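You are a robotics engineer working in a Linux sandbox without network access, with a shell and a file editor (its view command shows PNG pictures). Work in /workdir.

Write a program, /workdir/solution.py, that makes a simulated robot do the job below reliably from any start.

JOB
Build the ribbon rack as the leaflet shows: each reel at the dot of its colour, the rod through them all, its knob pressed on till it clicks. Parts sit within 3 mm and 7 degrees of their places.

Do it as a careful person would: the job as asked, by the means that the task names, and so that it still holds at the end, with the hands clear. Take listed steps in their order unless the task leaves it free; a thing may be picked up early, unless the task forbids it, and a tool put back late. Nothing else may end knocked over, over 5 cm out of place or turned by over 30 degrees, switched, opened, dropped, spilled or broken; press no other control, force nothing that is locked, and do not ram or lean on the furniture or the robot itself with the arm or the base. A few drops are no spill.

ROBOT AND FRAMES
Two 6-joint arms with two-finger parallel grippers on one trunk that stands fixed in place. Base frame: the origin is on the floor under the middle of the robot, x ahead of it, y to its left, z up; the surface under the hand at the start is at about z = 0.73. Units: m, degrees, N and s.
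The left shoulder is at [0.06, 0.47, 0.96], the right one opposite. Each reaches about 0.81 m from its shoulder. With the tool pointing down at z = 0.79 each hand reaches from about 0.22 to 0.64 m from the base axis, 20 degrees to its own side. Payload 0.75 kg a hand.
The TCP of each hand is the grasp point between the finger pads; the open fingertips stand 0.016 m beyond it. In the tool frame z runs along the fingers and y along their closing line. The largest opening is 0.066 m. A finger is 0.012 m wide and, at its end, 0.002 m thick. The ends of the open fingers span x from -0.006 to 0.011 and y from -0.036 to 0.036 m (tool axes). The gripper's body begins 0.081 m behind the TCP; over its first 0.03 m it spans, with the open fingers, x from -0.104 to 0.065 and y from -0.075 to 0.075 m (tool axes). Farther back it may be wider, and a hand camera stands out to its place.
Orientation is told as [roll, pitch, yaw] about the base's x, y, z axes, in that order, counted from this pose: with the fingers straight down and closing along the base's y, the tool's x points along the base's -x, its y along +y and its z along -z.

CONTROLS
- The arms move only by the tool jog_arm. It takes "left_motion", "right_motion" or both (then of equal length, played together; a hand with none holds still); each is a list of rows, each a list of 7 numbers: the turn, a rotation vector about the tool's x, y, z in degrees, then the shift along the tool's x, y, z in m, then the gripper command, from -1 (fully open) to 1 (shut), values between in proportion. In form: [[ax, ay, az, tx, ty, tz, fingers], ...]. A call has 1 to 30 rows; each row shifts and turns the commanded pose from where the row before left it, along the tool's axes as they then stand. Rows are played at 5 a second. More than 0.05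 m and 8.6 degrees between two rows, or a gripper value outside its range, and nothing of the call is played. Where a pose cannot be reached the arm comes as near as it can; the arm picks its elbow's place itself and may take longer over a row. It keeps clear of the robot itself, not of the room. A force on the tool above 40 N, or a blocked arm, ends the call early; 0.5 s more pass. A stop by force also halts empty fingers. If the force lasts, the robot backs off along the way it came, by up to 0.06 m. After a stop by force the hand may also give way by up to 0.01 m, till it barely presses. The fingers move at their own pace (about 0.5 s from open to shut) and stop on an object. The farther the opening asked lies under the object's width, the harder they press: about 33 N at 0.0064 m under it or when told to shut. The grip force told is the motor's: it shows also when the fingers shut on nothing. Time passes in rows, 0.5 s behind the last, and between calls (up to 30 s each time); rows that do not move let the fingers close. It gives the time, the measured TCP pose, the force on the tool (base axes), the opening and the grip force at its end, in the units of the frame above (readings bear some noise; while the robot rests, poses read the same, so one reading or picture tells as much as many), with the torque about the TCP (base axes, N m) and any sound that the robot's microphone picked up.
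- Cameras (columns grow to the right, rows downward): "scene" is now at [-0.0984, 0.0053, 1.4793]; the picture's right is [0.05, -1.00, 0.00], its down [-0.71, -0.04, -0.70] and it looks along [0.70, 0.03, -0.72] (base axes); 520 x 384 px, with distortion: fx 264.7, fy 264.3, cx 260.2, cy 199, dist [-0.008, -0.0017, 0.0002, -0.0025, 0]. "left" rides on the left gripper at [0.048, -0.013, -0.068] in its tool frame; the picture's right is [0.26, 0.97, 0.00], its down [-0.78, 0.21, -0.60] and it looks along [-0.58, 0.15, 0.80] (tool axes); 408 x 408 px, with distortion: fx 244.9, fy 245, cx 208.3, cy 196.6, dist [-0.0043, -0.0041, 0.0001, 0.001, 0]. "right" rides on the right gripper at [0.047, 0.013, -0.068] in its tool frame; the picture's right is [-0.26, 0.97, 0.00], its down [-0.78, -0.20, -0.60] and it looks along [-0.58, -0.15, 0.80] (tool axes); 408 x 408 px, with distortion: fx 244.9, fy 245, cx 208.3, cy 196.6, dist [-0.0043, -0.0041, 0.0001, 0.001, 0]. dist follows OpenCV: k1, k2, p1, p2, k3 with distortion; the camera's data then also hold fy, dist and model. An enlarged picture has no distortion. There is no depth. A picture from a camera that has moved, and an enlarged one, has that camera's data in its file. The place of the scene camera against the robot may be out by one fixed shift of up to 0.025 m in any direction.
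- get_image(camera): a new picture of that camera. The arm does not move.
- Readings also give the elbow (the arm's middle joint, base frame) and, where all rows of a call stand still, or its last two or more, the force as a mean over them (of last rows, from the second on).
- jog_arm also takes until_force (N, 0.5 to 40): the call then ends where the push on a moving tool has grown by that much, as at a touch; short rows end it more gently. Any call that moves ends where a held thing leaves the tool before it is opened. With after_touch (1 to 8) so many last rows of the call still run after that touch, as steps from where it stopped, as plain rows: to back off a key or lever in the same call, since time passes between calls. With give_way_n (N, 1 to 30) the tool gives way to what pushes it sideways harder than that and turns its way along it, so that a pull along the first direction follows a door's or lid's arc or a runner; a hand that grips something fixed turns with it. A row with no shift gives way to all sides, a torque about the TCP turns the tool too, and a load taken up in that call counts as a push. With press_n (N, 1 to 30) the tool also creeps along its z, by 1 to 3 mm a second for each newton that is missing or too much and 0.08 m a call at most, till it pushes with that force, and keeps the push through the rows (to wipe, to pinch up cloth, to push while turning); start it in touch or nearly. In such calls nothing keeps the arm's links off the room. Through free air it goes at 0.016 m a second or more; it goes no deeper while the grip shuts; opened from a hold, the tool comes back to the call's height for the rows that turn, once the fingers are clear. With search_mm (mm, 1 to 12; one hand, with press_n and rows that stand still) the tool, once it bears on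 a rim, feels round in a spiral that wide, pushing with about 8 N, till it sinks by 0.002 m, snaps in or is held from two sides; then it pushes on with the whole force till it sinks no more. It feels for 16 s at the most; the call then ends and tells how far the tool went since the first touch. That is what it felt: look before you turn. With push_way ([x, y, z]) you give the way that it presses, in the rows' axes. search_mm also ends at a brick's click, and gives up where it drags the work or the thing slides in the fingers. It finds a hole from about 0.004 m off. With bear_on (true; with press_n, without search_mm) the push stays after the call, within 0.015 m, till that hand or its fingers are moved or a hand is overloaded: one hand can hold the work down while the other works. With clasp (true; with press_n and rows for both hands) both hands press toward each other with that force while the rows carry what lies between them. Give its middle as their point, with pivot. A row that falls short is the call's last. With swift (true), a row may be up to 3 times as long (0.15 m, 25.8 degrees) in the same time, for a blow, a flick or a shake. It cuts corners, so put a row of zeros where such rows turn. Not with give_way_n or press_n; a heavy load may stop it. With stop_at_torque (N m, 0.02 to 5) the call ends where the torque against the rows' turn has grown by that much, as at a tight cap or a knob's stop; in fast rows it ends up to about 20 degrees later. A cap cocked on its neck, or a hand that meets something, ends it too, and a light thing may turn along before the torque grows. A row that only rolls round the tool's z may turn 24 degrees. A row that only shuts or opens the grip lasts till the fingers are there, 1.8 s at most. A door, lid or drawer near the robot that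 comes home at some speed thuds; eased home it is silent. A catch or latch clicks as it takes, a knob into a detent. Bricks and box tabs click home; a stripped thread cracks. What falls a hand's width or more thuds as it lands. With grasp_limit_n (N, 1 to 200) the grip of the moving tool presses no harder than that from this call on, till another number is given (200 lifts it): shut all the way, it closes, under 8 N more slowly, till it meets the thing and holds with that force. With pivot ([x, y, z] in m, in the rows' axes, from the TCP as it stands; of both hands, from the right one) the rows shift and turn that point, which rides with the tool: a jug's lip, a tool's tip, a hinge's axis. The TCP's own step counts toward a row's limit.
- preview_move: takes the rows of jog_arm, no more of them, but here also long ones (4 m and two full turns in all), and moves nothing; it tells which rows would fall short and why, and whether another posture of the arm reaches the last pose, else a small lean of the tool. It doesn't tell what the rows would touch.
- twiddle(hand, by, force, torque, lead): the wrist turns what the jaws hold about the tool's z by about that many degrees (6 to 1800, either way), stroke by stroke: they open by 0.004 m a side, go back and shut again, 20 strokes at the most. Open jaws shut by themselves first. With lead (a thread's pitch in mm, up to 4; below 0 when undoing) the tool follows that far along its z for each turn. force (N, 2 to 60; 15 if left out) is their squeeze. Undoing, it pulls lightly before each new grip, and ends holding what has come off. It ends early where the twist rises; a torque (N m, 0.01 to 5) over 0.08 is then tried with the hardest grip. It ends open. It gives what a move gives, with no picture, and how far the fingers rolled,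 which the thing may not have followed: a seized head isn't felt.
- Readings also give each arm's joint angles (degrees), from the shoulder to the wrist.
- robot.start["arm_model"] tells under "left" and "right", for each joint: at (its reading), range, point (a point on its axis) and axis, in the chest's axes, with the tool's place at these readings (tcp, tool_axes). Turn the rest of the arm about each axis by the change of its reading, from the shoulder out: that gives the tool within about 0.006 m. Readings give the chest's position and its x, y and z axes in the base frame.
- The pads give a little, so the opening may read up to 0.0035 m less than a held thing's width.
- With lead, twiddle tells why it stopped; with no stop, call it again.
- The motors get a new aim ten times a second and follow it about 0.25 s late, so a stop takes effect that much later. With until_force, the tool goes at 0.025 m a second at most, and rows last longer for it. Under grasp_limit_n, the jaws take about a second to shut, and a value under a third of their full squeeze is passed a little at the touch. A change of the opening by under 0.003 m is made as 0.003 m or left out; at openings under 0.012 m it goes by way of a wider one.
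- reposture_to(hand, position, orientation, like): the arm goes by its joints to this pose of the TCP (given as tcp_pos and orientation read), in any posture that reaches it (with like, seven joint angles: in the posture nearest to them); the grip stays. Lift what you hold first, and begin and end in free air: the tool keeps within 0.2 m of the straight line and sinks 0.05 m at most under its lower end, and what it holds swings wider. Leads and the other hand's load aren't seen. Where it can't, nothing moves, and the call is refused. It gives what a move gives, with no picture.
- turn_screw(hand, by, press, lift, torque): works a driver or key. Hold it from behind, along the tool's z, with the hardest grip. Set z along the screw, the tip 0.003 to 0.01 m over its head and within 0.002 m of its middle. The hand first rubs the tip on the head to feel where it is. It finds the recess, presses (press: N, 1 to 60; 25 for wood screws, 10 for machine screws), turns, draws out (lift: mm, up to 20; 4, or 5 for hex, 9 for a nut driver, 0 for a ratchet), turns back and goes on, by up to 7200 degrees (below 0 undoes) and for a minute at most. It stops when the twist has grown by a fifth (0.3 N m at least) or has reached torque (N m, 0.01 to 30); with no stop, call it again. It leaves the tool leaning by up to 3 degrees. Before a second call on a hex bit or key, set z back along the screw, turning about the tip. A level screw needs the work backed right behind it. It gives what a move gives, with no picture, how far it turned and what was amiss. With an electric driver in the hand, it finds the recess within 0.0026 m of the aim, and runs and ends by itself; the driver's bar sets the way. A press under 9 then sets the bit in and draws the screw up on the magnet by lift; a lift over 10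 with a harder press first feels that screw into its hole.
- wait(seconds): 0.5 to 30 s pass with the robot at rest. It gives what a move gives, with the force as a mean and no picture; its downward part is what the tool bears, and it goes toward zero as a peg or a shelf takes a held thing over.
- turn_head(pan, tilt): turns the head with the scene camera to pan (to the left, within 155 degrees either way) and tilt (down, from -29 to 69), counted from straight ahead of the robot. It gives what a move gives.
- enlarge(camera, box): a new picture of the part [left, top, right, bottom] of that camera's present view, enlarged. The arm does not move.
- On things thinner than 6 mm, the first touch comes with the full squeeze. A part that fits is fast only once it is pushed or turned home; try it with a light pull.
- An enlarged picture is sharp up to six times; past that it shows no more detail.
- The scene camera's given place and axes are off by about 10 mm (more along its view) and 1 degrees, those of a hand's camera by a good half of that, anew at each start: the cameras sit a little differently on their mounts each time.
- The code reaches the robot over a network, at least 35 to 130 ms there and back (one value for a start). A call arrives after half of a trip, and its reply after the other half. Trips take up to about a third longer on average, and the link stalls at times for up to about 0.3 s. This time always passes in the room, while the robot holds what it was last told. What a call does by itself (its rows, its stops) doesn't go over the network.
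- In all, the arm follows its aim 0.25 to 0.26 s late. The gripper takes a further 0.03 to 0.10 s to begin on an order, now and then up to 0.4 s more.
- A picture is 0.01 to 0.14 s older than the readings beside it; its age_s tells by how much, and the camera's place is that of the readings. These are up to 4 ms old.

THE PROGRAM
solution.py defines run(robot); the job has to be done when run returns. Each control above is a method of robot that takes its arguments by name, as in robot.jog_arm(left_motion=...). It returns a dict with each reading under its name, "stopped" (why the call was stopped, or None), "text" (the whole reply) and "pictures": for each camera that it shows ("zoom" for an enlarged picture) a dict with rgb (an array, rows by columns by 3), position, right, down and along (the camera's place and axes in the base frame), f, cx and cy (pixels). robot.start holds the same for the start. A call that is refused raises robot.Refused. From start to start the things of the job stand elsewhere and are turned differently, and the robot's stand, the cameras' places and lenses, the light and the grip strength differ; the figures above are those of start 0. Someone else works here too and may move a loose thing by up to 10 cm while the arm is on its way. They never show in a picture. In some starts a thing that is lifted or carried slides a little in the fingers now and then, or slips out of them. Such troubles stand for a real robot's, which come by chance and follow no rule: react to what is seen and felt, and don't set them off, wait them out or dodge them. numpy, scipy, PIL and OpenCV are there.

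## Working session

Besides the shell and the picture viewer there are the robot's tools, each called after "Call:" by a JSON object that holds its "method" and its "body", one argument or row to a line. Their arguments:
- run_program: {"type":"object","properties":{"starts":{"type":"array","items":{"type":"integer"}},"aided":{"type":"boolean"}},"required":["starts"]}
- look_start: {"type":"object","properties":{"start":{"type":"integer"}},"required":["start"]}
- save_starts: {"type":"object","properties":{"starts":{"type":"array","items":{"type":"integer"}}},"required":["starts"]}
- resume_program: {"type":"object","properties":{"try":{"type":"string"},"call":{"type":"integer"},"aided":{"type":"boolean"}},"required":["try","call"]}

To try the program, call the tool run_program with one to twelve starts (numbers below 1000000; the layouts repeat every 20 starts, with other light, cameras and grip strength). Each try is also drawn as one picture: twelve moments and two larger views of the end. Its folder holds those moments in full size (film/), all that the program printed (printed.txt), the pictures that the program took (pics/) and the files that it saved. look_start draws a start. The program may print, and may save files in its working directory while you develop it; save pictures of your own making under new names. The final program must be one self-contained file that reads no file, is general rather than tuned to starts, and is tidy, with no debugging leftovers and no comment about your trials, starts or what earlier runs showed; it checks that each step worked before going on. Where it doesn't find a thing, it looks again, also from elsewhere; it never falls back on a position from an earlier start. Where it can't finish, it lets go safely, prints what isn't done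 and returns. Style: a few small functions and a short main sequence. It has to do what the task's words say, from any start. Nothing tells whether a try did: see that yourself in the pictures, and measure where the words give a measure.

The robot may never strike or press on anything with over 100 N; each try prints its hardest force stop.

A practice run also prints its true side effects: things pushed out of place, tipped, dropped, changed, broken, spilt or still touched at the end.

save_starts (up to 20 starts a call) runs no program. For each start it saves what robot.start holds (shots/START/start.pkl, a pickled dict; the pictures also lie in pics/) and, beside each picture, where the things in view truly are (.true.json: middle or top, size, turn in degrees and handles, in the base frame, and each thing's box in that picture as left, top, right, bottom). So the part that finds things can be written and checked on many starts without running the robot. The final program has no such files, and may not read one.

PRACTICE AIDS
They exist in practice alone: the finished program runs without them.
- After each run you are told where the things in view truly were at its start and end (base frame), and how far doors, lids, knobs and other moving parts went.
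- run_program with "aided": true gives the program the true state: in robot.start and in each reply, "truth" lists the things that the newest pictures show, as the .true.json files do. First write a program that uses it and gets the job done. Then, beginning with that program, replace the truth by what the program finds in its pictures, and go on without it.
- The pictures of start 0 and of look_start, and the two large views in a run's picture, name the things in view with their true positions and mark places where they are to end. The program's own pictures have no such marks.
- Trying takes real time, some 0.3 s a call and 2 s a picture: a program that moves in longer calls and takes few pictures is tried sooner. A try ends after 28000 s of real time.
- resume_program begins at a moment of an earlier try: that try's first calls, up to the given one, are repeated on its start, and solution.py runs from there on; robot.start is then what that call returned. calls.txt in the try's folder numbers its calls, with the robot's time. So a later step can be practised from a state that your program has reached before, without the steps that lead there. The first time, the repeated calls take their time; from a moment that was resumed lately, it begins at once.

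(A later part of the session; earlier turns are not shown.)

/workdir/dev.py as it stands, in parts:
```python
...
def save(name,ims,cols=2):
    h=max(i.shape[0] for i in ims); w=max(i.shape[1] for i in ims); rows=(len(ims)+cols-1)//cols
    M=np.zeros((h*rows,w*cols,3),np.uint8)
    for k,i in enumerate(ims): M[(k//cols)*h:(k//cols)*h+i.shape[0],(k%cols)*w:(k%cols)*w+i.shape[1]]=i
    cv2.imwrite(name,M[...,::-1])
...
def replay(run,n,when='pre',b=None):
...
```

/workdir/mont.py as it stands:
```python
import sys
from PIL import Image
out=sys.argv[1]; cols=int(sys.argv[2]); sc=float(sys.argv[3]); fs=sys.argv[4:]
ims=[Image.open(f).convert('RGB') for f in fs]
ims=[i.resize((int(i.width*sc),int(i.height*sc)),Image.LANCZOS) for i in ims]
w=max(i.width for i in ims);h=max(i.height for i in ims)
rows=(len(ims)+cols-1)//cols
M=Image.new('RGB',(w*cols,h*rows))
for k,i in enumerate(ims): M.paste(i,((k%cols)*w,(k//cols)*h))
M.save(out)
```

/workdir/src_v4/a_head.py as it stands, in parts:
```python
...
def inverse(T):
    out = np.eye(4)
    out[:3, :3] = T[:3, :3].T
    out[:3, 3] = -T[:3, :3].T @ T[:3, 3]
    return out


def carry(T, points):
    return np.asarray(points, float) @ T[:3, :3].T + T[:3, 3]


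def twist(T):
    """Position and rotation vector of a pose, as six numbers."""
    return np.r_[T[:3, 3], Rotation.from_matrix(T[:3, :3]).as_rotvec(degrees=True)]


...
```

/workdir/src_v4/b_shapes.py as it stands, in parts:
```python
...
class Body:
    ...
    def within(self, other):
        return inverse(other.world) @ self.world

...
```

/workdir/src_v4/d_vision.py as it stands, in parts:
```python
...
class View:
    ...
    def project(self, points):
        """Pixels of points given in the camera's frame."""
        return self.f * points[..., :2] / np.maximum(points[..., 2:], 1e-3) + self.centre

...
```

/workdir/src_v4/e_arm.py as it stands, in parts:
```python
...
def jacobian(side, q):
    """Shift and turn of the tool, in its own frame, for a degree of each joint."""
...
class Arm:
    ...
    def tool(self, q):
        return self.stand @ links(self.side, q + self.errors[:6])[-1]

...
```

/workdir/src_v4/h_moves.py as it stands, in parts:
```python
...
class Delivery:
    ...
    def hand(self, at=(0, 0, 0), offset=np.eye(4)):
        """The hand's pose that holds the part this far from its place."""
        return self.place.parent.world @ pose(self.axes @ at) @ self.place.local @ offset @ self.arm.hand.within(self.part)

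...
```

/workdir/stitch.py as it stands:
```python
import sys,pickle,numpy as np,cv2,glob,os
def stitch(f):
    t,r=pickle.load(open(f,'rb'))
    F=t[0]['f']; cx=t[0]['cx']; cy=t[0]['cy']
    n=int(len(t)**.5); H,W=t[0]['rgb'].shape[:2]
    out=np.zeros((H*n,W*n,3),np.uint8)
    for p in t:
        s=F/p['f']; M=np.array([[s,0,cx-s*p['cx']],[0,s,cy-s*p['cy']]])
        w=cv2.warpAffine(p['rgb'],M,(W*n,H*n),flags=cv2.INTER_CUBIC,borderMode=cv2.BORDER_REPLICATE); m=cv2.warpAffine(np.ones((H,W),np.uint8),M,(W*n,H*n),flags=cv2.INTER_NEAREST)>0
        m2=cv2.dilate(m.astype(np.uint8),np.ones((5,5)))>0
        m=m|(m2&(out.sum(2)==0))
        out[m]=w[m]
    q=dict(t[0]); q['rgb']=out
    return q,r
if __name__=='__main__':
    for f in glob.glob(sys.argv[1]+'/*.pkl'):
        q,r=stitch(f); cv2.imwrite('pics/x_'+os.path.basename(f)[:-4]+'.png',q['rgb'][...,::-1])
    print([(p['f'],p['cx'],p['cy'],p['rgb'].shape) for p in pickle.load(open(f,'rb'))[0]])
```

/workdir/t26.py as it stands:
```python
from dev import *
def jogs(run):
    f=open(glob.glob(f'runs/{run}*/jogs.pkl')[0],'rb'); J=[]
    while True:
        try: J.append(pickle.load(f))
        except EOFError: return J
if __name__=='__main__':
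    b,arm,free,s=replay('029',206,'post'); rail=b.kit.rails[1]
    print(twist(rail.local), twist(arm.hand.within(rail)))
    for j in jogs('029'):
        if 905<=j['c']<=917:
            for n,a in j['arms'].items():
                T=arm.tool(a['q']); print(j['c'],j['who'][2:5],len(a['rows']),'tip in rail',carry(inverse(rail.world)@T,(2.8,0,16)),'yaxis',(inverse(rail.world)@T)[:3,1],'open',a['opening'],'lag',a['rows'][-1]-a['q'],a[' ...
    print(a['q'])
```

```bash
cd /workdir && grep -n "" runs/035_start32/log.txt | tail -42 | cut -c1-200; echo; tail -50 runs/035_start39/log.txt | head -24 | cut -c1-220
```

```text
238:grasp c730 1256s knob open 21.1 grip err [ 0.8 -0.4 -0.2  0.2 -0.0 -0.5]
239:  s172 c731 take l 0.87 | hand 0.6/0.1 | knob 0.7/0.5 (1.00 28) | base 0.1/0.0 (1.00 8)
240:  s173 c737 attempt l 0.86 | hand 0.6/0.1 | grasp 0.1/0.8 (0.83 78) | base 0.4/0.1 (0.97 279) miss [-1.5 41.1 15.5  0.4  0.6  0.7]
241:  s174 c739 grasp r 0.65 | hand 1.4/0.4 | rod 0.3/0.3 (0.00 0) | base 0.2/0.0 (1.00 70)
242:  s175 c741 grasp r 0.70 | hand 0.3/0.2 | rod 0.2/0.1 (0.00 0) | base 0.4/0.1 (0.92 74)
243:grasp c746 1289s rod open 20.4 grip err [-0.3  0.3  0.3 -0.0 -0.1 -0.2]
244:  s176 c750 press_on_knob l 0.89 | hand 0.2/0.0 | grasp 0.5/0.4 (0.80 69) | base 0.4/0.0 (0.95 336) miss [-0.4 25.6 -1.8 -0.2  0.5  0.0]
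245:  s177 c760 press_on_knob l 0.89 | hand 0.2/0.1 | grasp 0.2/0.1 (0.93 54) | base 0.1/0.0 (0.97 377) miss [ 0.3  3.1 -0.2  0.3 -0.0  0.3]
246:   TEXT 761 heard: snap
247:   both c761 [-1.3, 16.3, 3.6] [-0.2, -14.7, 2.0] snap None
248:   both c762 [-2.9, 3.9, 2.3] [-1.8, -2.2, 3.3] None None
249:  s178 c768 put l 0.83 | hand 0.3/0.1 | knob 0.9/0.1 (0.88 40) | base 0.1/0.0 (0.99 149)
250:put c768 1367s [('knob', array([ 1.2,  1.4,  0.1, -0.1,  0.2, -0.0]))] base [51.4  8.5 -2.3]
251:plan c768 1367s rail cost 5.9 left tilt 14 across 12 at [ -0.0 -40.9  14.0] -> base [50.0  0.0 48.0  0.0  0.0  0.0]
252:  s179 c771 grasp r 0.79 | hand 1.0/0.2 | base 0.5/0.1 (0.94 159)
253:  s180 c772 grasp l 0.90 | hand 1.8/0.2 | rail 0.2/0.1 (0.98 108) | base 0.4/0.2 (0.85 93)
254:  s181 c774 grasp l 0.88 | hand 0.6/0.2 | rail 0.3/0.2 (0.85 115) | base 0.1/0.0 (1.00 43)
255:grasp c781 1383s rail open 10.7 grip err [-1.0  1.2  0.2 -0.2 -0.2  0.2]
256:  s182 c782 take l 0.77 | hand 0.4/0.3 | rail 1.5/0.3 (0.83 54) | base 0.4/0.0 (1.00 15)
257:  s183 c788 attempt l 0.81 | hand 0.2/0.2 | grasp 0.5/0.4 (0.94 200) | base 0.5/0.1 (0.97 260) miss [-1.4  0.9 51.5  0.1  0.3  0.2]
258:  s184 c791 lower_rail l 0.80 | hand 0.8/0.3 | grasp 2.1/0.5 (0.94 194) | base 0.2/0.0 (0.99 67) miss [-1.4  3.8 16.3  1.1  1.3  0.4]
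259:  s185 c799 lower_rail l 0.82 | hand 0.3/0.1 | grasp 1.2/0.4 (0.96 214) | base 0.0/0.0 (0.97 75) miss [-1.8  2.4 10.0  0.6  0.3  0.1]
260:  s186 c806 lower_rail l 0.79 | hand 1.2/0.3 | grasp 0.5/1.4 (0.86 207) | base 0.2/0.1 (0.97 89) miss [ 1.5 -0.1  9.5  1.1 -0.5  0.1]
261:  s187 c810 attempt l 0.82 | hand 0.8/0.3 | grasp 1.4/1.3 (0.91 244) | base 0.2/0.1 (0.97 289) miss [-2.7 -0.0 50.1 -0.6 -0.1 -0.2]
262:  s188 c813 lower_rail l 0.79 | hand 1.2/0.2 | grasp 1.2/1.0 (0.98 208) | base 0.2/0.0 (0.97 103) miss [ 1.5  0.5 22.3  0.7  0.0  0.3]
263:  s189 c821 lower_rail l 0.76 | hand 1.5/0.3 | grasp 0.3/0.3 (0.91 200) | base 0.1/0.0 (0.97 71) miss [-0.0  0.5 18.8 -0.0  0.2 -0.3]
264:  s190 c828 lower_rail l 0.81 | hand 0.1/0.1 | grasp 0.5/1.4 (0.93 214) | base 0.0/0.0 (0.94 80) miss [ 2.9 -0.8  9.3  1.1 -0.6  0.2]
265:  s191 c832 attempt l 0.82 | hand 1.2/0.3 | grasp 1.2/1.5 (0.96 116) | base 0.2/0.1 (0.98 231) miss [ 0.4 -2.0 58.6 -1.0 -0.5 -0.5]
266:  s192 c835 lower_rail l 0.74 | hand 2.9/0.4 | grasp 1.3/1.2 (0.87 204) | base 0.3/0.1 (0.98 99) miss [ 0.7  1.8 21.4  0.7  0.2  0.3]
267:  s193 c843 lower_rail l 0.78 | hand 2.3/0.3 | grasp 0.1/0.2 (0.94 204) | base 0.1/0.1 (0.97 125) miss [ 1.5 -0.6 19.0 -0.3  0.2  0.2]
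268:  s194 c850 lower_rail l 0.83 | hand 0.3/0.0 | grasp 0.4/1.5 (0.95 206) | base 0.1/0.0 (0.96 77) miss [ 3.3 -0.3  9.1  1.2 -0.6  0.3]
269:  s195 c854 attempt l 0.80 | hand 1.0/0.4 | grasp 1.3/1.7 (0.90 181) | base 0.2/0.1 (0.96 275) miss [-1.8 -1.3 53.8 -1.3 -0.2 -0.6]
270:  s196 c857 lower_rail l 0.78 | hand 1.1/0.5 | grasp 1.1/1.4 (0.94 204) | base 0.3/0.1 (0.96 104) miss [ 0.8  1.8 21.1  1.0  0.3  0.6]
271:  s197 c865 lower_rail l 0.79 | hand 0.6/0.1 | grasp 0.3/0.1 (0.94 205) | base 0.2/0.1 (0.95 75) miss [-1.1  1.7 12.8  0.2  0.2  0.0]
272:  s198 c872 lower_rail l 0.79 | hand 0.4/0.1 | grasp 0.4/1.6 (0.93 199) | base 0.1/0.0 (0.94 79) miss [ 2.7 -0.7  9.3  1.3 -0.6 -0.1]
273:!! put c873 1577s Stuck the rail would not go into its place
274:!! set_aside c873 1577s Stuck there is no place to put the rail down
275:!! set_aside c873 1578s Stuck there is no place to put the rail down
276:!! set_aside c873 1578s Stuck there is no place to put the rail down
277:!! work c873 1578s Stuck there is no place to put the rail down
278:!! set_aside c873 1578s Stuck there is no place to put the rail down
279:END c875 1584s

   TEXT 973 stopped in row 3 (right hand): the arm was blocked; the commanded pose is now the measured one
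   both c973 [-2.4, 0.5, 3.5] [-0.9, 0.0, 1.1] None stopped in row 3 (right hand): the arm was blocked; the commanded pose is now the measured one
   both c974 [-3.9, 3.2, 3.9] [-2.7, -4.0, 6.6] None None
   TEXT 975 stopped in row 3 (right hand): the arm was blocked; the commanded pose is now the measured one
   both c975 [-2.3, 0.7, 0.0] [0.3, -0.1, 1.9] None stopped in row 3 (right hand): the arm was blocked; the commanded pose is now the measured one
   both c976 [-1.9, 0.7, 4.0] [-3.4, -2.9, 1.9] None None
Traceback (most recent call last):
  File "solution.py", line 1818, in run
    try: _run(Counting(robot))
         ~~~~^^^^^^^^^^^^^^^^^
  File "solution.py", line 1724, in run
    work(bench, steps)
    ~~~~^^^^^^^^^^^^^^
  File "solution.py", line 1787, in g
    try: r=f(*a,**k)
           ~^^^^^^^^
  File "solution.py", line 1697, in work
    advance(bench, open_steps(steps)[0])
    ~~~~~~~^^^^^^^^^^^^^^^^^^^^^^^^^^^^^
  File "solution.py", line 1672, in advance
    put(bench, way.arm, way.place)
    ~~~^^^^^^^^^^^^^^^^^^^^^^^^^^^
  File "solution.py", line 1787, in g
    try: r=f(*a,**k)
```

```bash
cd /workdir && grep -n "plan" runs/035_start43/log.txt | tail -22 | cut -c1-170; awk '/^plan.*knob/{p=1} p' runs/035_start43/log.txt | head -24 | cut -c1-220; cat t29.py
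```

```text
95:plan c298 457s divider cost 3.5 right tilt 10 across 6 at [-0.0  0.0 46.2] -> base [  0.0 -68.0  20.0   0.0   0.0   0.0]
106:plan c341 515s reel cost 12.5 left tilt 32 across 54 at [0.0 6.6 5.3] -> base [ 0.0 85.0 60.0  0.0  0.0  0.0]
124:plan c412 612s reel cost 3.3 right tilt 15 across 54 at [0.0 0.5 8.5] -> base [  0.0 -85.0  60.0   0.0   0.0   0.0]
136:plan c452 671s reel cost 8.7 left tilt 7 across 54 at [0.0 1.7 8.3] -> mat [-105.0  170.0   27.9    0.0    0.0    0.0]
147:plan c487 718s reel cost 3.3 right tilt 24 across 54 at [-0.0 -0.7  8.4] -> base [  0.0 -51.0  60.0   0.0   0.0   0.0]
159:plan c530 774s reel cost 10.8 left tilt 40 across 54 at [-0.0 -3.0  7.9] -> base [ 0.0 85.0 60.0  0.0  0.0  0.0]
171:plan c572 832s reel cost 3.6 right tilt 15 across 54 at [0.0 0.5 8.5] -> base [  0.0 -17.0  60.0   0.0   0.0   0.0]
183:plan c610 883s reel cost 11.2 left tilt 40 across 54 at [-0.0 -3.0  7.9] -> base [ 0.0 85.0 60.0  0.0  0.0  0.0]
199:plan c670 976s reel cost 3.6 right tilt 15 across 54 at [0.0 0.5 8.5] -> base [ 0.0 17.0 60.0  0.0  0.0  0.0]
211:plan c708 1027s reel cost 6.9 right tilt 24 across 54 at [-0.0 -0.7  8.4] -> base [ 0.0 51.0 60.0  0.0  0.0  0.0]
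223:plan c742 1087s reel cost 7.9 left tilt 40 across 54 at [-0.0 -3.0  7.9] -> base [ 0.0 85.0 60.0  0.0  0.0  0.0]
243:plan c809 1196s rod cost 11.8 right tilt 4 across 22 at [   0.0 -113.0    9.2] -> mat [-50.4  -0.5  16.0   0.0   0.0 180.0]
254:plan c842 1251s rod cost 5.3 left tilt 25 across 22 at [  -0.0 -116.3    9.3] -> base [  0.0   1.0  59.0   0.0   0.0 180.0]
279:plan c920 1450s knob cost 8.6 left tilt 45 across 22 at [-0.0  8.2 11.2] -> mat [-105.0  170.0   11.1   90.0    0.0    0.0]
291:plan c951 1502s knob cost 3.2 right tilt 45 across 22 at [-0.0  8.2 11.2] -> base [  -0.0 -116.0   59.0    0.0    0.0  180.0]
349:plan c1018 1573s knob cost 3.2 right tilt 45 across 22 at [-0.0  8.2 11.2] -> base [  -0.0 -116.0   59.0    0.0    0.0  180.0]
407:plan c1083 1639s knob cost 3.2 right tilt 45 across 22 at [-0.0  8.2 11.2] -> base [  -0.0 -116.0   59.0    0.0    0.0  180.0]
412:plan c1087 1649s knob cost 3.2 right tilt 45 across 22 at [-0.0  8.2 11.2] -> base [  -0.0 -116.0   59.0    0.0    0.0  180.0]
417:plan c1090 1651s knob cost 3.2 right tilt 45 across 22 at [-0.0  8.2 11.2] -> base [  -0.0 -116.0   59.0    0.0    0.0  180.0]
422:plan c1093 1653s knob cost 3.2 right tilt 45 across 22 at [-0.0  8.2 11.2] -> base [  -0.0 -116.0   59.0    0.0    0.0  180.0]
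480:plan c1157 1709s knob cost 3.2 right tilt 45 across 22 at [-0.0  8.2 11.2] -> base [  -0.0 -116.0   59.0    0.0    0.0  180.0]
538:plan c1222 1774s knob cost 3.2 right tilt 45 across 22 at [-0.0  8.2 11.2] -> base [  -0.0 -116.0   59.0    0.0    0.0  180.0]
plan c920 1450s knob cost 8.6 left tilt 45 across 22 at [-0.0  8.2 11.2] -> mat [-105.0  170.0   11.1   90.0    0.0    0.0]
  s208 c923 grasp r 0.81 | hand 0.7/0.3 | base 0.3/0.1 (0.98 116)
  s209 c924 grasp l 0.90 | hand 1.3/0.2 | knob 0.3/0.3 (1.00 18) | base 0.5/0.0 (0.99 67)
  s210 c926 grasp l 0.89 | hand 0.3/0.1 | knob 0.1/0.2 (1.00 25) | base 0.4/0.0 (0.97 31)
grasp c930 1465s knob open 20.9 grip err [-1.4 -0.3  0.5 -0.2 -0.1 -0.2]
  s211 c931 take l 0.84 | hand 0.6/0.2 | knob 0.6/0.1 (0.78 27) | base 0.2/0.0 (1.00 19)
  s212 c938 attempt l 0.95 | hand 1.9/0.4 | grasp 0.3/0.3 (0.96 47) | base 0.4/0.1 (0.96 141) miss [ 2.8  1.7 45.1  1.1 -0.1  0.5]
  s213 c941 lower_on_mat l 0.97 | hand 0.6/0.1 | grasp 0.1/0.0 (0.87 47) | base 0.1/0.0 (1.00 27) miss [ 0.8  1.3 15.4 -0.0  0.1  0.1]
  s214 c947 lower_on_mat l 0.94 | hand 0.7/0.1 | grasp 0.1/0.1 (0.72 47) | base 0.1/0.1 (1.00 14) miss [0.8 0.6 0.5 0.2 0.3 0.1]
   TEXT 949 left hand out of reach, approached as far as the arm can: row 5 (row 5: the arm would meet the robot's body; short by 0.003 m and 0.0 degrees)
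  s215 c951 put l 0.98 | hand 0.5/0.1 | knob 0.5/0.1 (0.96 46) | base 0.1/0.0 (1.00 17)
put c951 1502s [('knob', array([ 1.2,  0.4, -0.1,  0.1,  0.3,  0.0]))] base [ 54.5 -16.5  -1.1]
plan c951 1502s knob cost 3.2 right tilt 45 across 22 at [-0.0  8.2 11.2] -> base [  -0.0 -116.0   59.0    0.0    0.0  180.0]
   TEXT 954 right hand out of reach, approached as far as the arm can: row 3 (row 3: the arm would meet the robot's body; short by 0.006 m and 0.0 degrees)
   TEXT 955 right hand out of reach, approached as far as the arm can: row 1 (row 1: the arm would meet the robot's body; short by 0.019 m and 1.0 degrees)
   TEXT 956 right hand out of reach, approached as far as the arm can: row 1 (row 1: the arm would meet the robot's body; short by 0.019 m and 1.0 degrees)
  s216 c957 grasp l 0.93 | hand 0.3/0.1 | base 0.1/0.0 (0.99 71)
  s217 c958 grasp r 1.00 | hand 3.6/0.1 | knob 0.4/0.1 (0.97 34) | base 0.4/0.0 (1.00 35)
   TEXT 959 right hand out of reach, approached as far as the arm can: row 1 (row 1: the arm would meet the robot's body; short by 0.018 m and 1.0 degrees)
  s218 c960 grasp r 1.00 | hand 0.2/0.1 | knob 0.2/0.0 (1.00 35) | base 0.0/0.0 (1.00 36)
   TEXT 961 right hand out of reach, approached as far as the arm can: row 1 (row 1: the arm would meet the robot's body; short by 0.012 m and 1.0 degrees)
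   TEXT 962 right hand out of reach, approached as far as the arm can: row 1 (row 1: the arm would meet the robot's body; short by 0.013 m and 1.0 degrees)
   TEXT 963 right hand out of reach, approached as far as the arm can: row 1 (row 1: the arm would meet the robot's body; short by 0.012 m and 1.0 degrees)
   TEXT 964 right hand out of reach, approached as far as the arm can: row 1 (row 1: the arm would meet the robot's body; short by 0.013 m and 1.0 degrees)
from t26 import *
def trace(run,shot,thing,c0,c1):
    b,arm,free,s=replay(run,shot,'post'); p=thing(b.kit)
    for j in jogs(run):
        if c0<=j['c']<=c1:
            for n,a in j['arms'].items():
                arm=getattr(b,n); T=arm.tool(a['q']); print(j['c'],n[0],j['who'][2:4],len(a['rows']),'tip',carry(inverse(p.world)@T,(2.8,0,16)).round(1),'open',round(a['opening'],1),'lag',(a['rows'][-1]-a['q']).round(1),a['force'])
if __name__=='__main__': trace(sys.argv[1],int(sys.argv[2]),lambda k:eval(sys.argv[3]),int(sys.argv[4]),int(sys.argv[5]))
```

```bash
cd /workdir && python3 mont.py pics/m1.png 2 1 runs/035_start32/s184* runs/035_start32/s185* runs/035_start32/s186* runs/035_start32/s189* runs/035_start32/s190* runs/035_start32/s198*; cat t26.py | head -20
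```

```text
from dev import *
def jogs(run):
    f=open(glob.glob(f'runs/{run}*/jogs.pkl')[0],'rb'); J=[]
    while True:
        try: J.append(pickle.load(f))
        except EOFError: return J
if __name__=='__main__':
    b,arm,free,s=replay('029',206,'post'); rail=b.kit.rails[1]
    print(twist(rail.local), twist(arm.hand.within(rail)))
    for j in jogs('029'):
        if 905<=j['c']<=917:
            for n,a in j['arms'].items():
                T=arm.tool(a['q']); print(j['c'],j['who'][2:5],len(a['rows']),'tip in rail',carry(inverse(rail.world)@T,(2.8,0,16)),'yaxis',(inverse(rail.world)@T)[:3,1],'open',a['opening'],'lag',a['rows'][-1]-a['q'],a['force'])
    print(a['q'])
```

View /workdir/pics/m1.png

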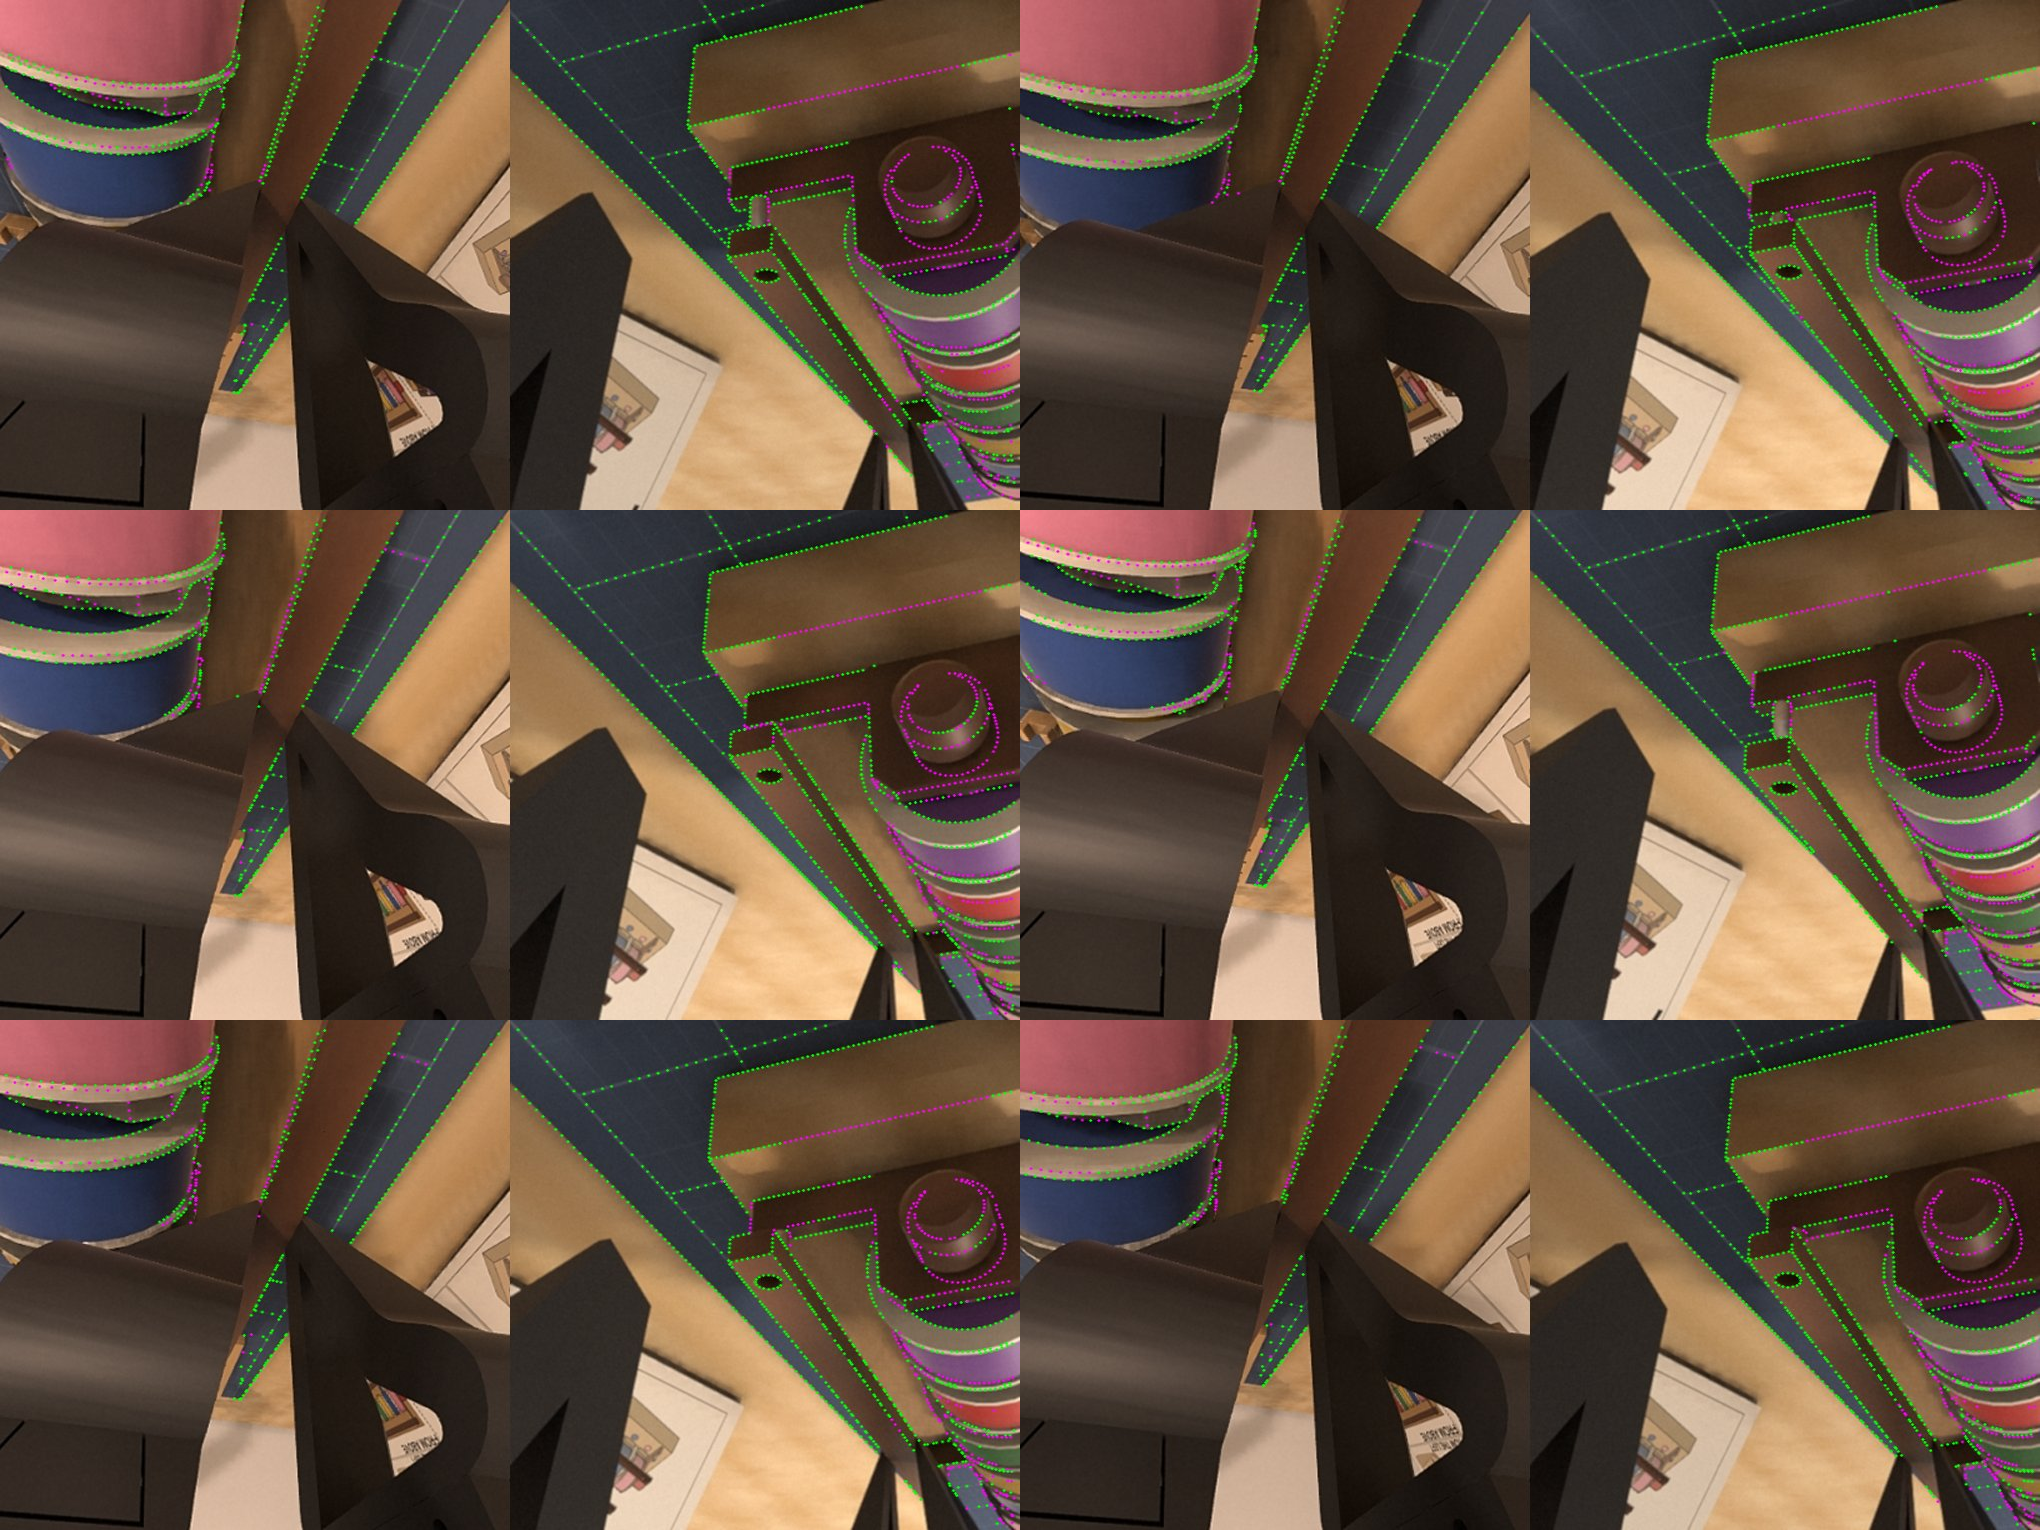

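```bash
cd /workdir && cat > t46.py <<'E'
from t26 import *
run=sys.argv[1]
b,arm,free,s=replay(run,int(sys.argv[2]),'post'); base=b.kit.base; rail=arm.held; G=rail.within(arm.hand)
print('ends',[twist(e.within(base)) for e in b.kit.ends],'errors',arm.errors)
for j in jogs(run):
    if int(sys.argv[3])<=j['c']<=int(sys.argv[4]):
        for n,a in j['arms'].items():
            f=lambda q:inverse(base.world)@arm.tool(q)@G
            T=f(a['q']); print(j['c'],n[0],j['who'][2:4],len(a['rows']),'at',T[:3,3].round(1),'aim',f(a['rows'][-1])[:3,3].round(1),'q',a['q'].round(2),'lag',(a['rows'][-1]-a['q']).round(1),a['force'])
print(jacobian(arm.side,a['q'])[:3].T@(inverse(base.world)@arm.hand.world)[:3,:3].T)
E
python3 t46.py 035_start32 189 810 830 | cut -c1-220
```

```text
ends [array([  0.29, 102.13,  20.03,   0.27,  -0.08,   0.29]), array([   0.4 , -102.07,   19.87,   -0.32,    0.03,   -0.09])] errors [  1.8    0.3    0.03  -1.98  -0.38  -1.82   3.61 -20.5    1.58   1.63]
811 l ['glide', 'lower_rail'] 5 at [51.3  0.6 70.7] aim [51.4  2.  62.1] q [ 36.44  57.82  41.92  16.71  72.44 -57.78] lag [-0.   0.9 -0.2 -0.2 -0.2  0.1] [-2.2, 1.7, 0.2]
814 l ['glide', 'settle'] 3 at [49.3  2.  57.5] aim [51.5  2.3 67.1] q [ 36.35  58.05  44.05  17.17  70.32 -58.39] lag [-0.3 -1.   0.3  0.5 -0.  -0.6] [4.6, -3.6, -0.2]
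815 l ['glide', 'settle'] 2 at [49.4  1.  62.8] aim [54.3  0.3 73.5] q [ 36.34  57.51  44.22  17.41  70.35 -58.58] lag [-0.3 -0.6 -0.7  0.3  0.2 -0.4] [0.4, -1.2, -1.3]
816 l ['glide', 'settle'] 2 at [50.  -1.2 66.6] aim [52.4  1.6 63.9] q [ 36.37  57.46  43.72  17.7   70.5  -58.99] lag [-0.3  0.4 -0.2 -0.   0.  -0. ] [-2.7, 1.9, -0.2]
817 l ['glide', 'settle'] 2 at [51.4 -1.3 66.2] aim [49.1  4.8 53.3] q [ 36.34  57.52  43.71  17.64  70.15 -59.02] lag [-0.3  0.8  0.6 -0.2  0.1  0.3] [-0.2, -0.5, 0.5]
818 l ['glide', 'settle'] 2 at [48.2  1.2 60.2] aim [48.4  5.1 53.1] q [ 36.32  57.52  44.74  17.64  69.95 -59.02] lag [-0.3  0.8 -0.4 -0.2  0.6  0.3] [1.1, -1.5, -0.5]
819 l ['glide', 'settle'] 2 at [49.2  0.1 66.2] aim [51.4  2.7 57.9] q [ 36.29  57.5   43.66  17.71  70.93 -59.15] lag [-0.2  0.9 -0.2 -0.2 -0.4  0.4] [-4.0, 3.3, -0.7]
822 l ['glide', 'settle'] 2 at [49.3  0.9 58.3] aim [44.4 -0.3 51.3] q [ 36.3   57.51  45.17  17.7   69.15 -59.1 ] lag [ 0.4  0.8 -0.3 -0.2  0.6  0.2] [2.0, -1.8, 3.3]
823 l ['glide', 'settle'] 2 at [50.6 -0.6 65.5] aim [47.  -2.2 55.9] q [ 36.32  57.66  43.52  17.62  70.57 -59.  ] lag [ 0.4  0.7  0.4 -0.1 -0.6  0.2] [-3.0, 2.4, 0.1]
824 l ['glide', 'settle'] 2 at [49.9  0.1 61.8] aim [45.7 -1.2 57.3] q [ 36.3   57.56  44.44  17.7   69.76 -59.19] lag [ 0.4  0.2  0.4 -0.2 -0.   0.3] [2.4, -1.6, 0.9]
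825 l ['glide', 'lower_rail'] 5 at [49.8 -1.1 57.6] aim [44.1 -0.3 42.3] q [ 36.34  57.62  45.25  18.03  68.52 -59.73] lag [ 0.3  1.3 -0.  -0.4  0.2  0.3] [0.8, -0.4, 3.8]
826 l ['lower_rail', 'attempt'] 16 at [52.1 -1.  57.5] aim [46.9 -2.7 56.5] q [ 36.34  58.15  44.14  17.58  69.05 -59.1 ] lag [ 0.4 -0.5  1.1  0.1 -0.3 -0.4] [4.3, -3.2, 1.5]
829 l ['glide', 'back_off'] 11 at [ 50.3  -0.7 103.9] aim [ 53.5   0.2 113.3] q [ 36.02  54.71  42.19  18.28  74.24 -58.28] lag [-0.3 -0.9  0.3  0.3 -0.3 -0.1] [0.9, -0.1, -1.0]
[[ -7.01  -8.05  -0.5 ]
 [ -1.25   1.52 -10.6 ]
 [ -3.1    2.54  -5.69]
 [ -1.76  -2.72   0.89]
 [ -2.97   1.77  -0.45]
 [  0.    -0.     0.  ]]
```

```bash
cd /workdir && cat > t47.py <<'E'
from dev import *
ims=[]
for n in (184,185,186,189,190,198):
    b,arm,free,s=replay('035_start32',n,'post'); v=b.views[1]
    p=v.project(carry(b.kit.base.within(v.camera),(50,-102,52))).astype(int)
    im=v.rgb[p[1]-45:p[1]+45,p[0]-45:p[0]+45]; im=(255*(im.clip(0,255)/160).clip(0,1)**.6).astype(np.uint8); im=cv2.resize(im,None,fx=6,fy=6,interpolation=cv2.INTER_CUBIC)
    for P,c in ((carry(b.kit.ends[1].within(v.camera),[(50,0,36),(50,0,24),(-50,0,36),(-50,0,24)]),(0,255,0)),(carry(arm.held.within(v.camera),[(0,y,z) for y in (-102,102) for z in (-4,4)]),(255,0,0))):
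        for q in v.project(P): cv2.circle(im,tuple(((q-p+45.5)*6).astype(int)),2,c,-1)
    ims.append(im); print(twist(b.kit.base.local),twist(arm.held.within(b.kit.base)),twist(arm.held.within(arm.hand)))
save('pics/m1.png',ims,3)
E
python3 t47.py
```

```text
[51.7   8.18  0.   -0.    0.   -2.29] [48.58  3.82 64.33  1.11  1.31  0.4 ] [ -33.09    0.18   23.62 -119.03 -119.34   16.71]
[51.73  8.14  0.   -0.    0.   -2.3 ] [48.24  2.44 57.96  0.6   0.33  0.11] [ -31.75    0.34   23.68 -118.97 -119.15   17.21]
[51.58  8.12  0.   -0.    0.   -2.22] [51.49 -0.12 57.45  1.07 -0.47  0.14] [ -30.76    0.6    24.7  -118.47 -118.52   18.93]
[51.85  8.21  0.   -0.    0.   -2.32] [49.98  0.46 66.82 -0.03  0.22 -0.29] [ -30.32    0.58   24.51 -118.59 -118.85   19.28]
[51.82  8.19  0.   -0.    0.   -2.31] [52.89 -0.76 57.27  1.11 -0.57  0.25] [ -30.17    0.7    25.32 -117.95 -117.95   20.7 ]
[51.63  8.11  0.   -0.    0.   -2.26] [52.72 -0.74 57.29  1.32 -0.58 -0.06] [ -29.47    0.68   26.95 -116.21 -116.46   23.38]
```

View /workdir/pics/m1.png

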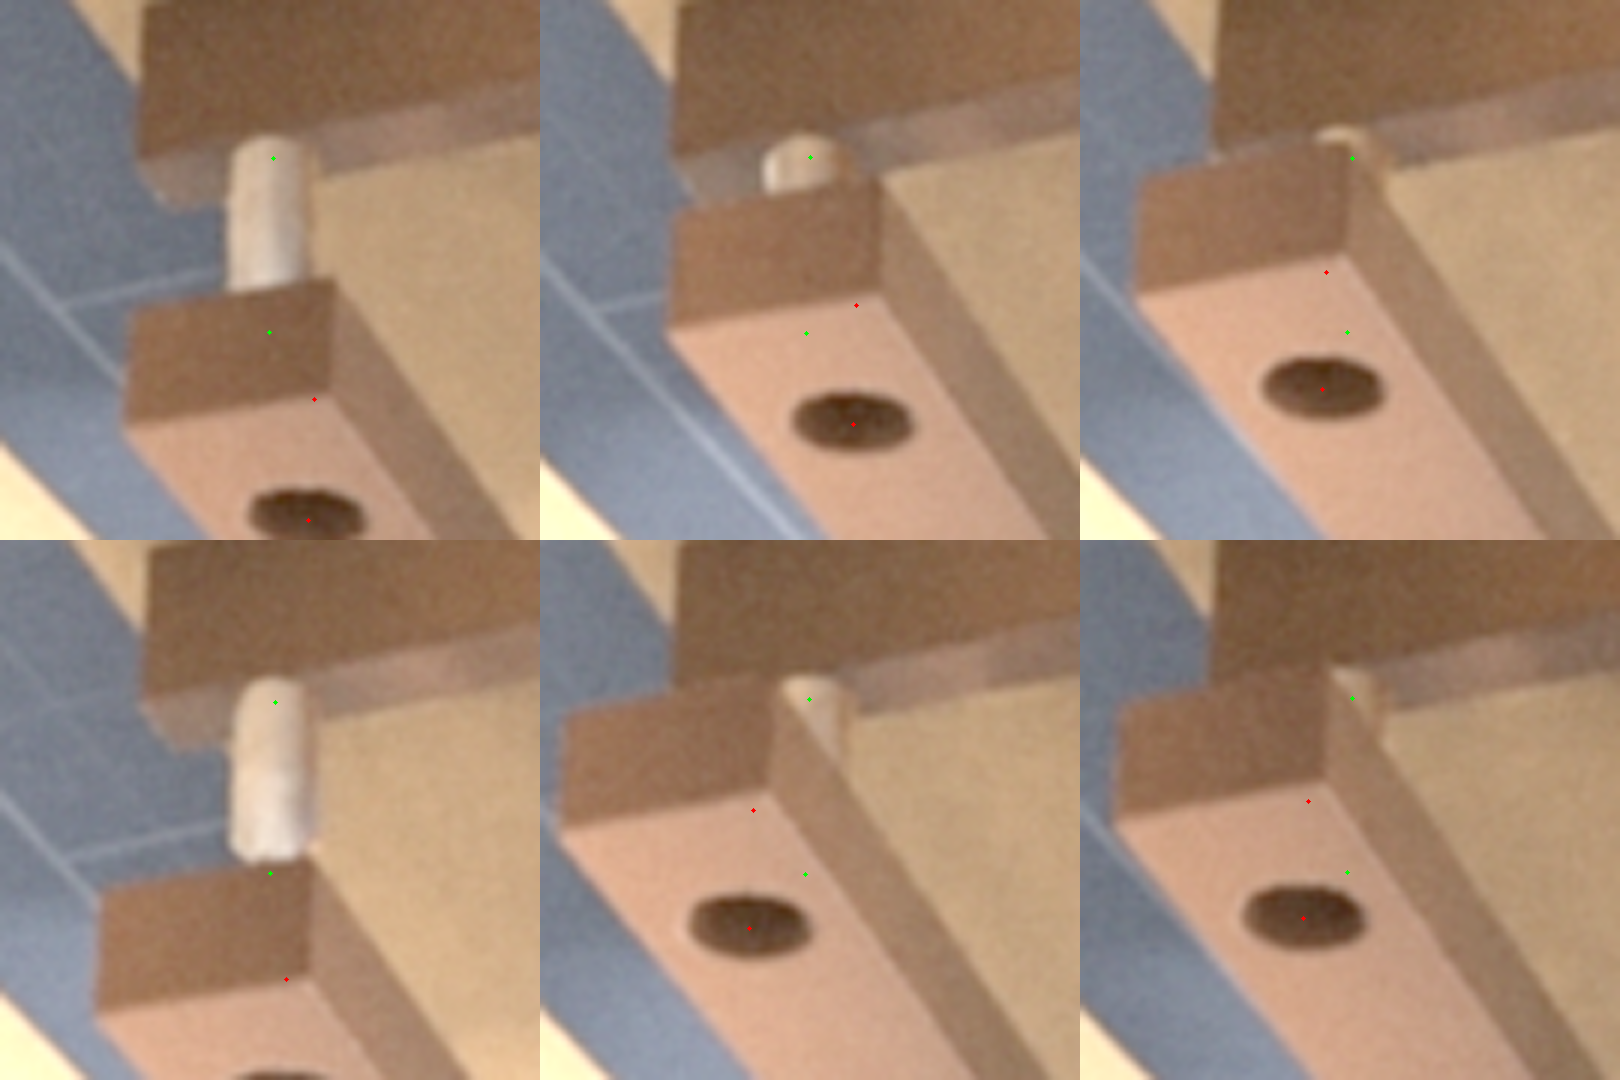

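```bash
cd /workdir && for r in 025 026 029 030 031 033 034 035_start28; do for d in runs/$r*; do echo $d; grep -E "lower_rail|^put.*rail|^plan.*rail" $d/log.txt | sed -E 's/\| hand.*miss/miss/' | cut -c1-150 | head -12; done; done
```

```text
runs/025_start2
plan c24 48s rail cost 6.2 left tilt 14 at [  -0.0 -105.7   13.3] -> y 0
  s012 c44 lower_rail l 0.78 miss [-1.3 -0.9 18.8  0.0  0.8  0.2]
  s013 c52 lower_rail l 0.83 miss [ 0.6  0.0 14.6 -0.2  0.1 -0.1]
put c63 122s rail at [51.0 -0.6 46.4  0.9 -0.3  0.4] base [54.9  0.1  0.2]
plan c63 122s rail cost 3.0 right tilt 14 at [ -0.0 -40.7  13.3] -> y 0
  s021 c86 lower_rail r 0.74 miss [-1.3 -1.3 21.9 -0.3  0.6 -0.2]
  s022 c94 lower_rail r 0.71 miss [-0.7 -0.4 15.9  0.4  0.2  0.1]
put c105 188s rail at [-49.5   0.8  47.9   0.0  -0.2  -0.2] base [54.7  0.7  0.2]
runs/026_start5
runs/026_start6
runs/026_start7
plan c699 1178s rail cost 3.3 right tilt 14 at [ -0.0 -40.7  13.3] -> y 0
  s176 c719 lower_rail r 0.85 miss [-0.3 -0.3 20.2 -0.3 -0.2 -0.1]
  s177 c727 lower_rail r 0.88 miss [-0.9 -0.7 15.6 -0.1 -0.4  0.0]
  s180 c742 lower_rail r 0.86 miss [ 2.6  1.6 25.9  0.3 -0.7 -0.3]
  s181 c746 lower_rail r 0.87 miss [ 0.8 -0.3 15.1 -0.2 -0.2 -0.2]
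put c757 1280s rail at [51.6 -2.7 46.0 -0.4  0.3 -0.3] base [54.9 -2.4  0.3]
plan c757 1281s rail cost 5.0 right tilt 14 at [ -0.0 -40.7  13.3] -> y 0
  s189 c781 lower_rail r 0.81 miss [ 4.5  1.9 28.4 -0.8 -0.7 -0.8]
  s190 c789 lower_rail r 0.80 miss [ 0.6 -0.2 16.1  0.3 -0.6  0.3]
  s193 c804 lower_rail r 0.82 miss [ 0.9  0.8 21.0  0.3 -1.1  0.0]
  s194 c812 lower_rail r 0.83 miss [-1.3  0.3 14.7  0.0 -0.1  0.3]
put c823 1392s rail at [51.6 -1.9 46.0  0.2  0.1 -0.4] base [54.9 -2.2  0.8]
runs/029_start21
plan c842 1470s rail cost 5.8 right tilt 14 across 12 at [  -0.0 -105.9   14.0] -> base [50.0  0.0 48.0  0.0  0.0  0.0]
  s196 c862 lower_rail r 0.79 miss [-0.7 -0.3 21.4 -0.7  0.7 -0.3]
  s197 c868 lower_rail r 0.81 miss [ 0.3 -0.0 15.6 -0.0 -0.1  0.2]
  s200 c882 lower_rail r 0.81 miss [-1.6  2.0 24.8  0.6 -0.8  0.5]
  s201 c890 lower_rail r 0.83 miss [ 0.4 -1.4 14.6 -0.1  0.4  0.0]
put c901 1569s [('rail', array([ 2.0,  0.8, -1.6, -0.9,  0.8, -0.5]))] base [47.3  6.5 -0.4]
plan c901 1569s rail cost 4.1 left tilt 14 across 12 at [ -0.0 -40.9  14.0] -> base [-50.0   0.0  48.0   0.0   0.0   0.0]
runs/030_start26
plan c776 1218s rail cost 6.2 right tilt 14 across 12 at [  -0.0 -105.9   14.0] -> base [50.0  0.0 48.0  0.0  0.0  0.0]
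  s185 c801 lower_rail r 0.79 miss [-0.3  0.1 20.4 -0.4  0.8 -0.0]
  s186 c806 lower_rail r 0.81 miss [ 0.8 -0.4 15.0  0.1  0.6 -0.2]
put c817 1289s [('rail', array([-0.7,  1.2, -0.7, -0.4,  1.4, -0.3]))] base [53.7 13.1  1.0]
plan c817 1289s rail cost 3.5 right tilt 0 across 12 at [  0.0 -37.2  13.0] -> base [-50.0   0.0  48.0   0.0   0.0   0.0]
  s194 c836 lower_rail r 0.79 miss [-0.3  1.2 21.7  0.4  0.4  0.1]
  s195 c844 lower_rail r 0.79 miss [-2.2 -1.9 12.2 -0.4 -0.0  0.1]
  s198 c859 lower_rail r 0.77 miss [ 1.0  0.1 24.5  0.2 -0.1 -0.1]
  s199 c867 lower_rail r 0.77 miss [-0.0 -0.6 13.3  0.1 -0.0 -0.1]
put c878 1403s [('rail', array([ 0.2, -0.3,  0.8,  0.5, -1.2,  0.0]))] base [53.6 13.4  1.0]
runs/031_start23
runs/031_start41
runs/033_start81
plan c978 1657s rail cost 5.8 right tilt 14 across 12 at [  -0.0 -105.9   14.0] -> base [50.0  0.0 48.0  0.0  0.0  0.0]
  s235 c999 lower_rail r 0.83 miss [ 0.2 -0.6 18.5 -0.1  1.3 -0.1]
  s236 c1007 lower_rail r 0.84 miss [ 0.7 -0.9 16.5 -0.2  1.3 -0.0]
  s237 c1014 lower_rail r 0.81 miss [ 1.1  1.2  1.5  0.1  0.3 -0.1]
put c1018 1730s [('rail', array([ 1.4,  0.9, -0.2,  0.0,  1.9, -0.2]))] base [49.5  6.5 -0.0]
plan c1018 1730s rail cost 4.1 right tilt 14 across 12 at [-0.0 -0.9 14.0] -> base [-50.0   0.0  48.0   0.0   0.0   0.0]
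  s244 c1043 lower_rail r 0.78 miss [ 0.5  0.8 20.8  0.3  0.3 -0.3]
  s245 c1051 lower_rail r 0.77 miss [-1.3 -0.4 14.3 -0.1  0.4 -0.1]
  s246 c1058 lower_rail r 0.78 miss [ 1.0  1.8 -0.1  0.2  0.1 -0.0]
put c1062 1792s [('rail', array([ 1.0,  1.4, -0.1, -0.1,  0.5, -0.1]))] base [49.4  6.6  0.0]
runs/034_start30
plan c1329 2624s rail cost 6.2 left tilt 14 across 12 at [  -0.0 -105.9   14.0] -> base [50.0  0.0 48.0  0.0  0.0  0.0]
plan c1359 2677s rail cost 14.9 right tilt 90 across 8 at [ 13.0 -75.2   0.0] -> mat [  12.0 -290.0   12.1  -73.2    0.0  164.4]
plan c1404 2767s rail cost 5.8 right tilt 25 across 12 at [  -0.0 -108.5   14.1] -> base [50.0  0.0 48.0  0.0  0.0  0.0]
  s379 c1427 lower_rail r 0.78 miss [ 0.6 -3.3 17.7 -1.0  0.3 -0.7]
  s380 c1435 lower_rail r 0.79 miss [-1.2 -0.9 13.0 -0.4  0.5  0.0]
  s381 c1440 lower_rail r 0.81 miss [ 0.1 -0.7  0.5 -0.3  0.5 -0.1]
put c1444 2872s [('rail', array([ 0.4, -0.2,  0.9,  0.2,  0.5, -1.5]))] base [55.4  0.1 -0.0]
plan c1485 3019s rail cost 3.9 right tilt 14 across 12 at [ -0.0 -40.9  14.0] -> base [-50.0   0.0  48.0   0.0   0.0   0.0]
plan c1516 3075s rail cost 6.1 left tilt 0 across 12 at [  0.0 -75.2  13.0] -> base [-50.0   0.0  48.0   0.0   0.0   0.0]
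  s410 c1537 lower_rail l 0.77 miss [-1.0 -1.4 22.2 -0.1  0.2  0.1]
  s411 c1540 lower_rail l 0.75 miss [ 0.3 -0.2 15.1 -0.2 -0.0  0.2]
  s412 c1547 lower_rail l 0.73 miss [-0.1 -0.6 -0.0 -0.2 -0.2 -0.1]
runs/035_start28
plan c790 1363s rail cost 7.4 right tilt 42 across 12 at [  -0.0 -113.0   13.1] -> base [50.0  0.0 48.0  0.0  0.0  0.0]
  s190 c810 lower_rail r 0.87 miss [-1.4  0.1 20.8 -0.2  0.9 -0.2]
  s191 c818 lower_rail r 0.85 miss [-0.7 -1.2 14.5 -0.1  0.9 -0.1]
  s192 c825 lower_rail r 0.79 miss [0.8 1.6 2.0 0.2 0.1 0.1]
put c829 1439s [('rail', array([ 0.3,  0.8,  0.2,  0.0,  1.8, -0.1]))] base [54.5  0.4  0.2]
plan c829 1439s rail cost 4.5 right tilt 14 across 12 at [ -0.0 -40.9  14.0] -> base [-50.0   0.0  48.0   0.0   0.0   0.0]
  s199 c852 lower_rail r 0.79 miss [-1.0  0.7 21.2  0.2  0.9 -0.1]
  s200 c860 lower_rail r 0.80 miss [-0.6 -0.8 12.4  0.0  0.2 -0.2]
  s201 c865 lower_rail r 0.74 miss [ 1.3  2.2  0.7  0.4  0.0 -0.0]
put c869 1501s [('rail', array([ 1.2,  1.8,  0.1, -0.1,  0.7,  0.0]))] base [54.3  0.8  0.1]
```

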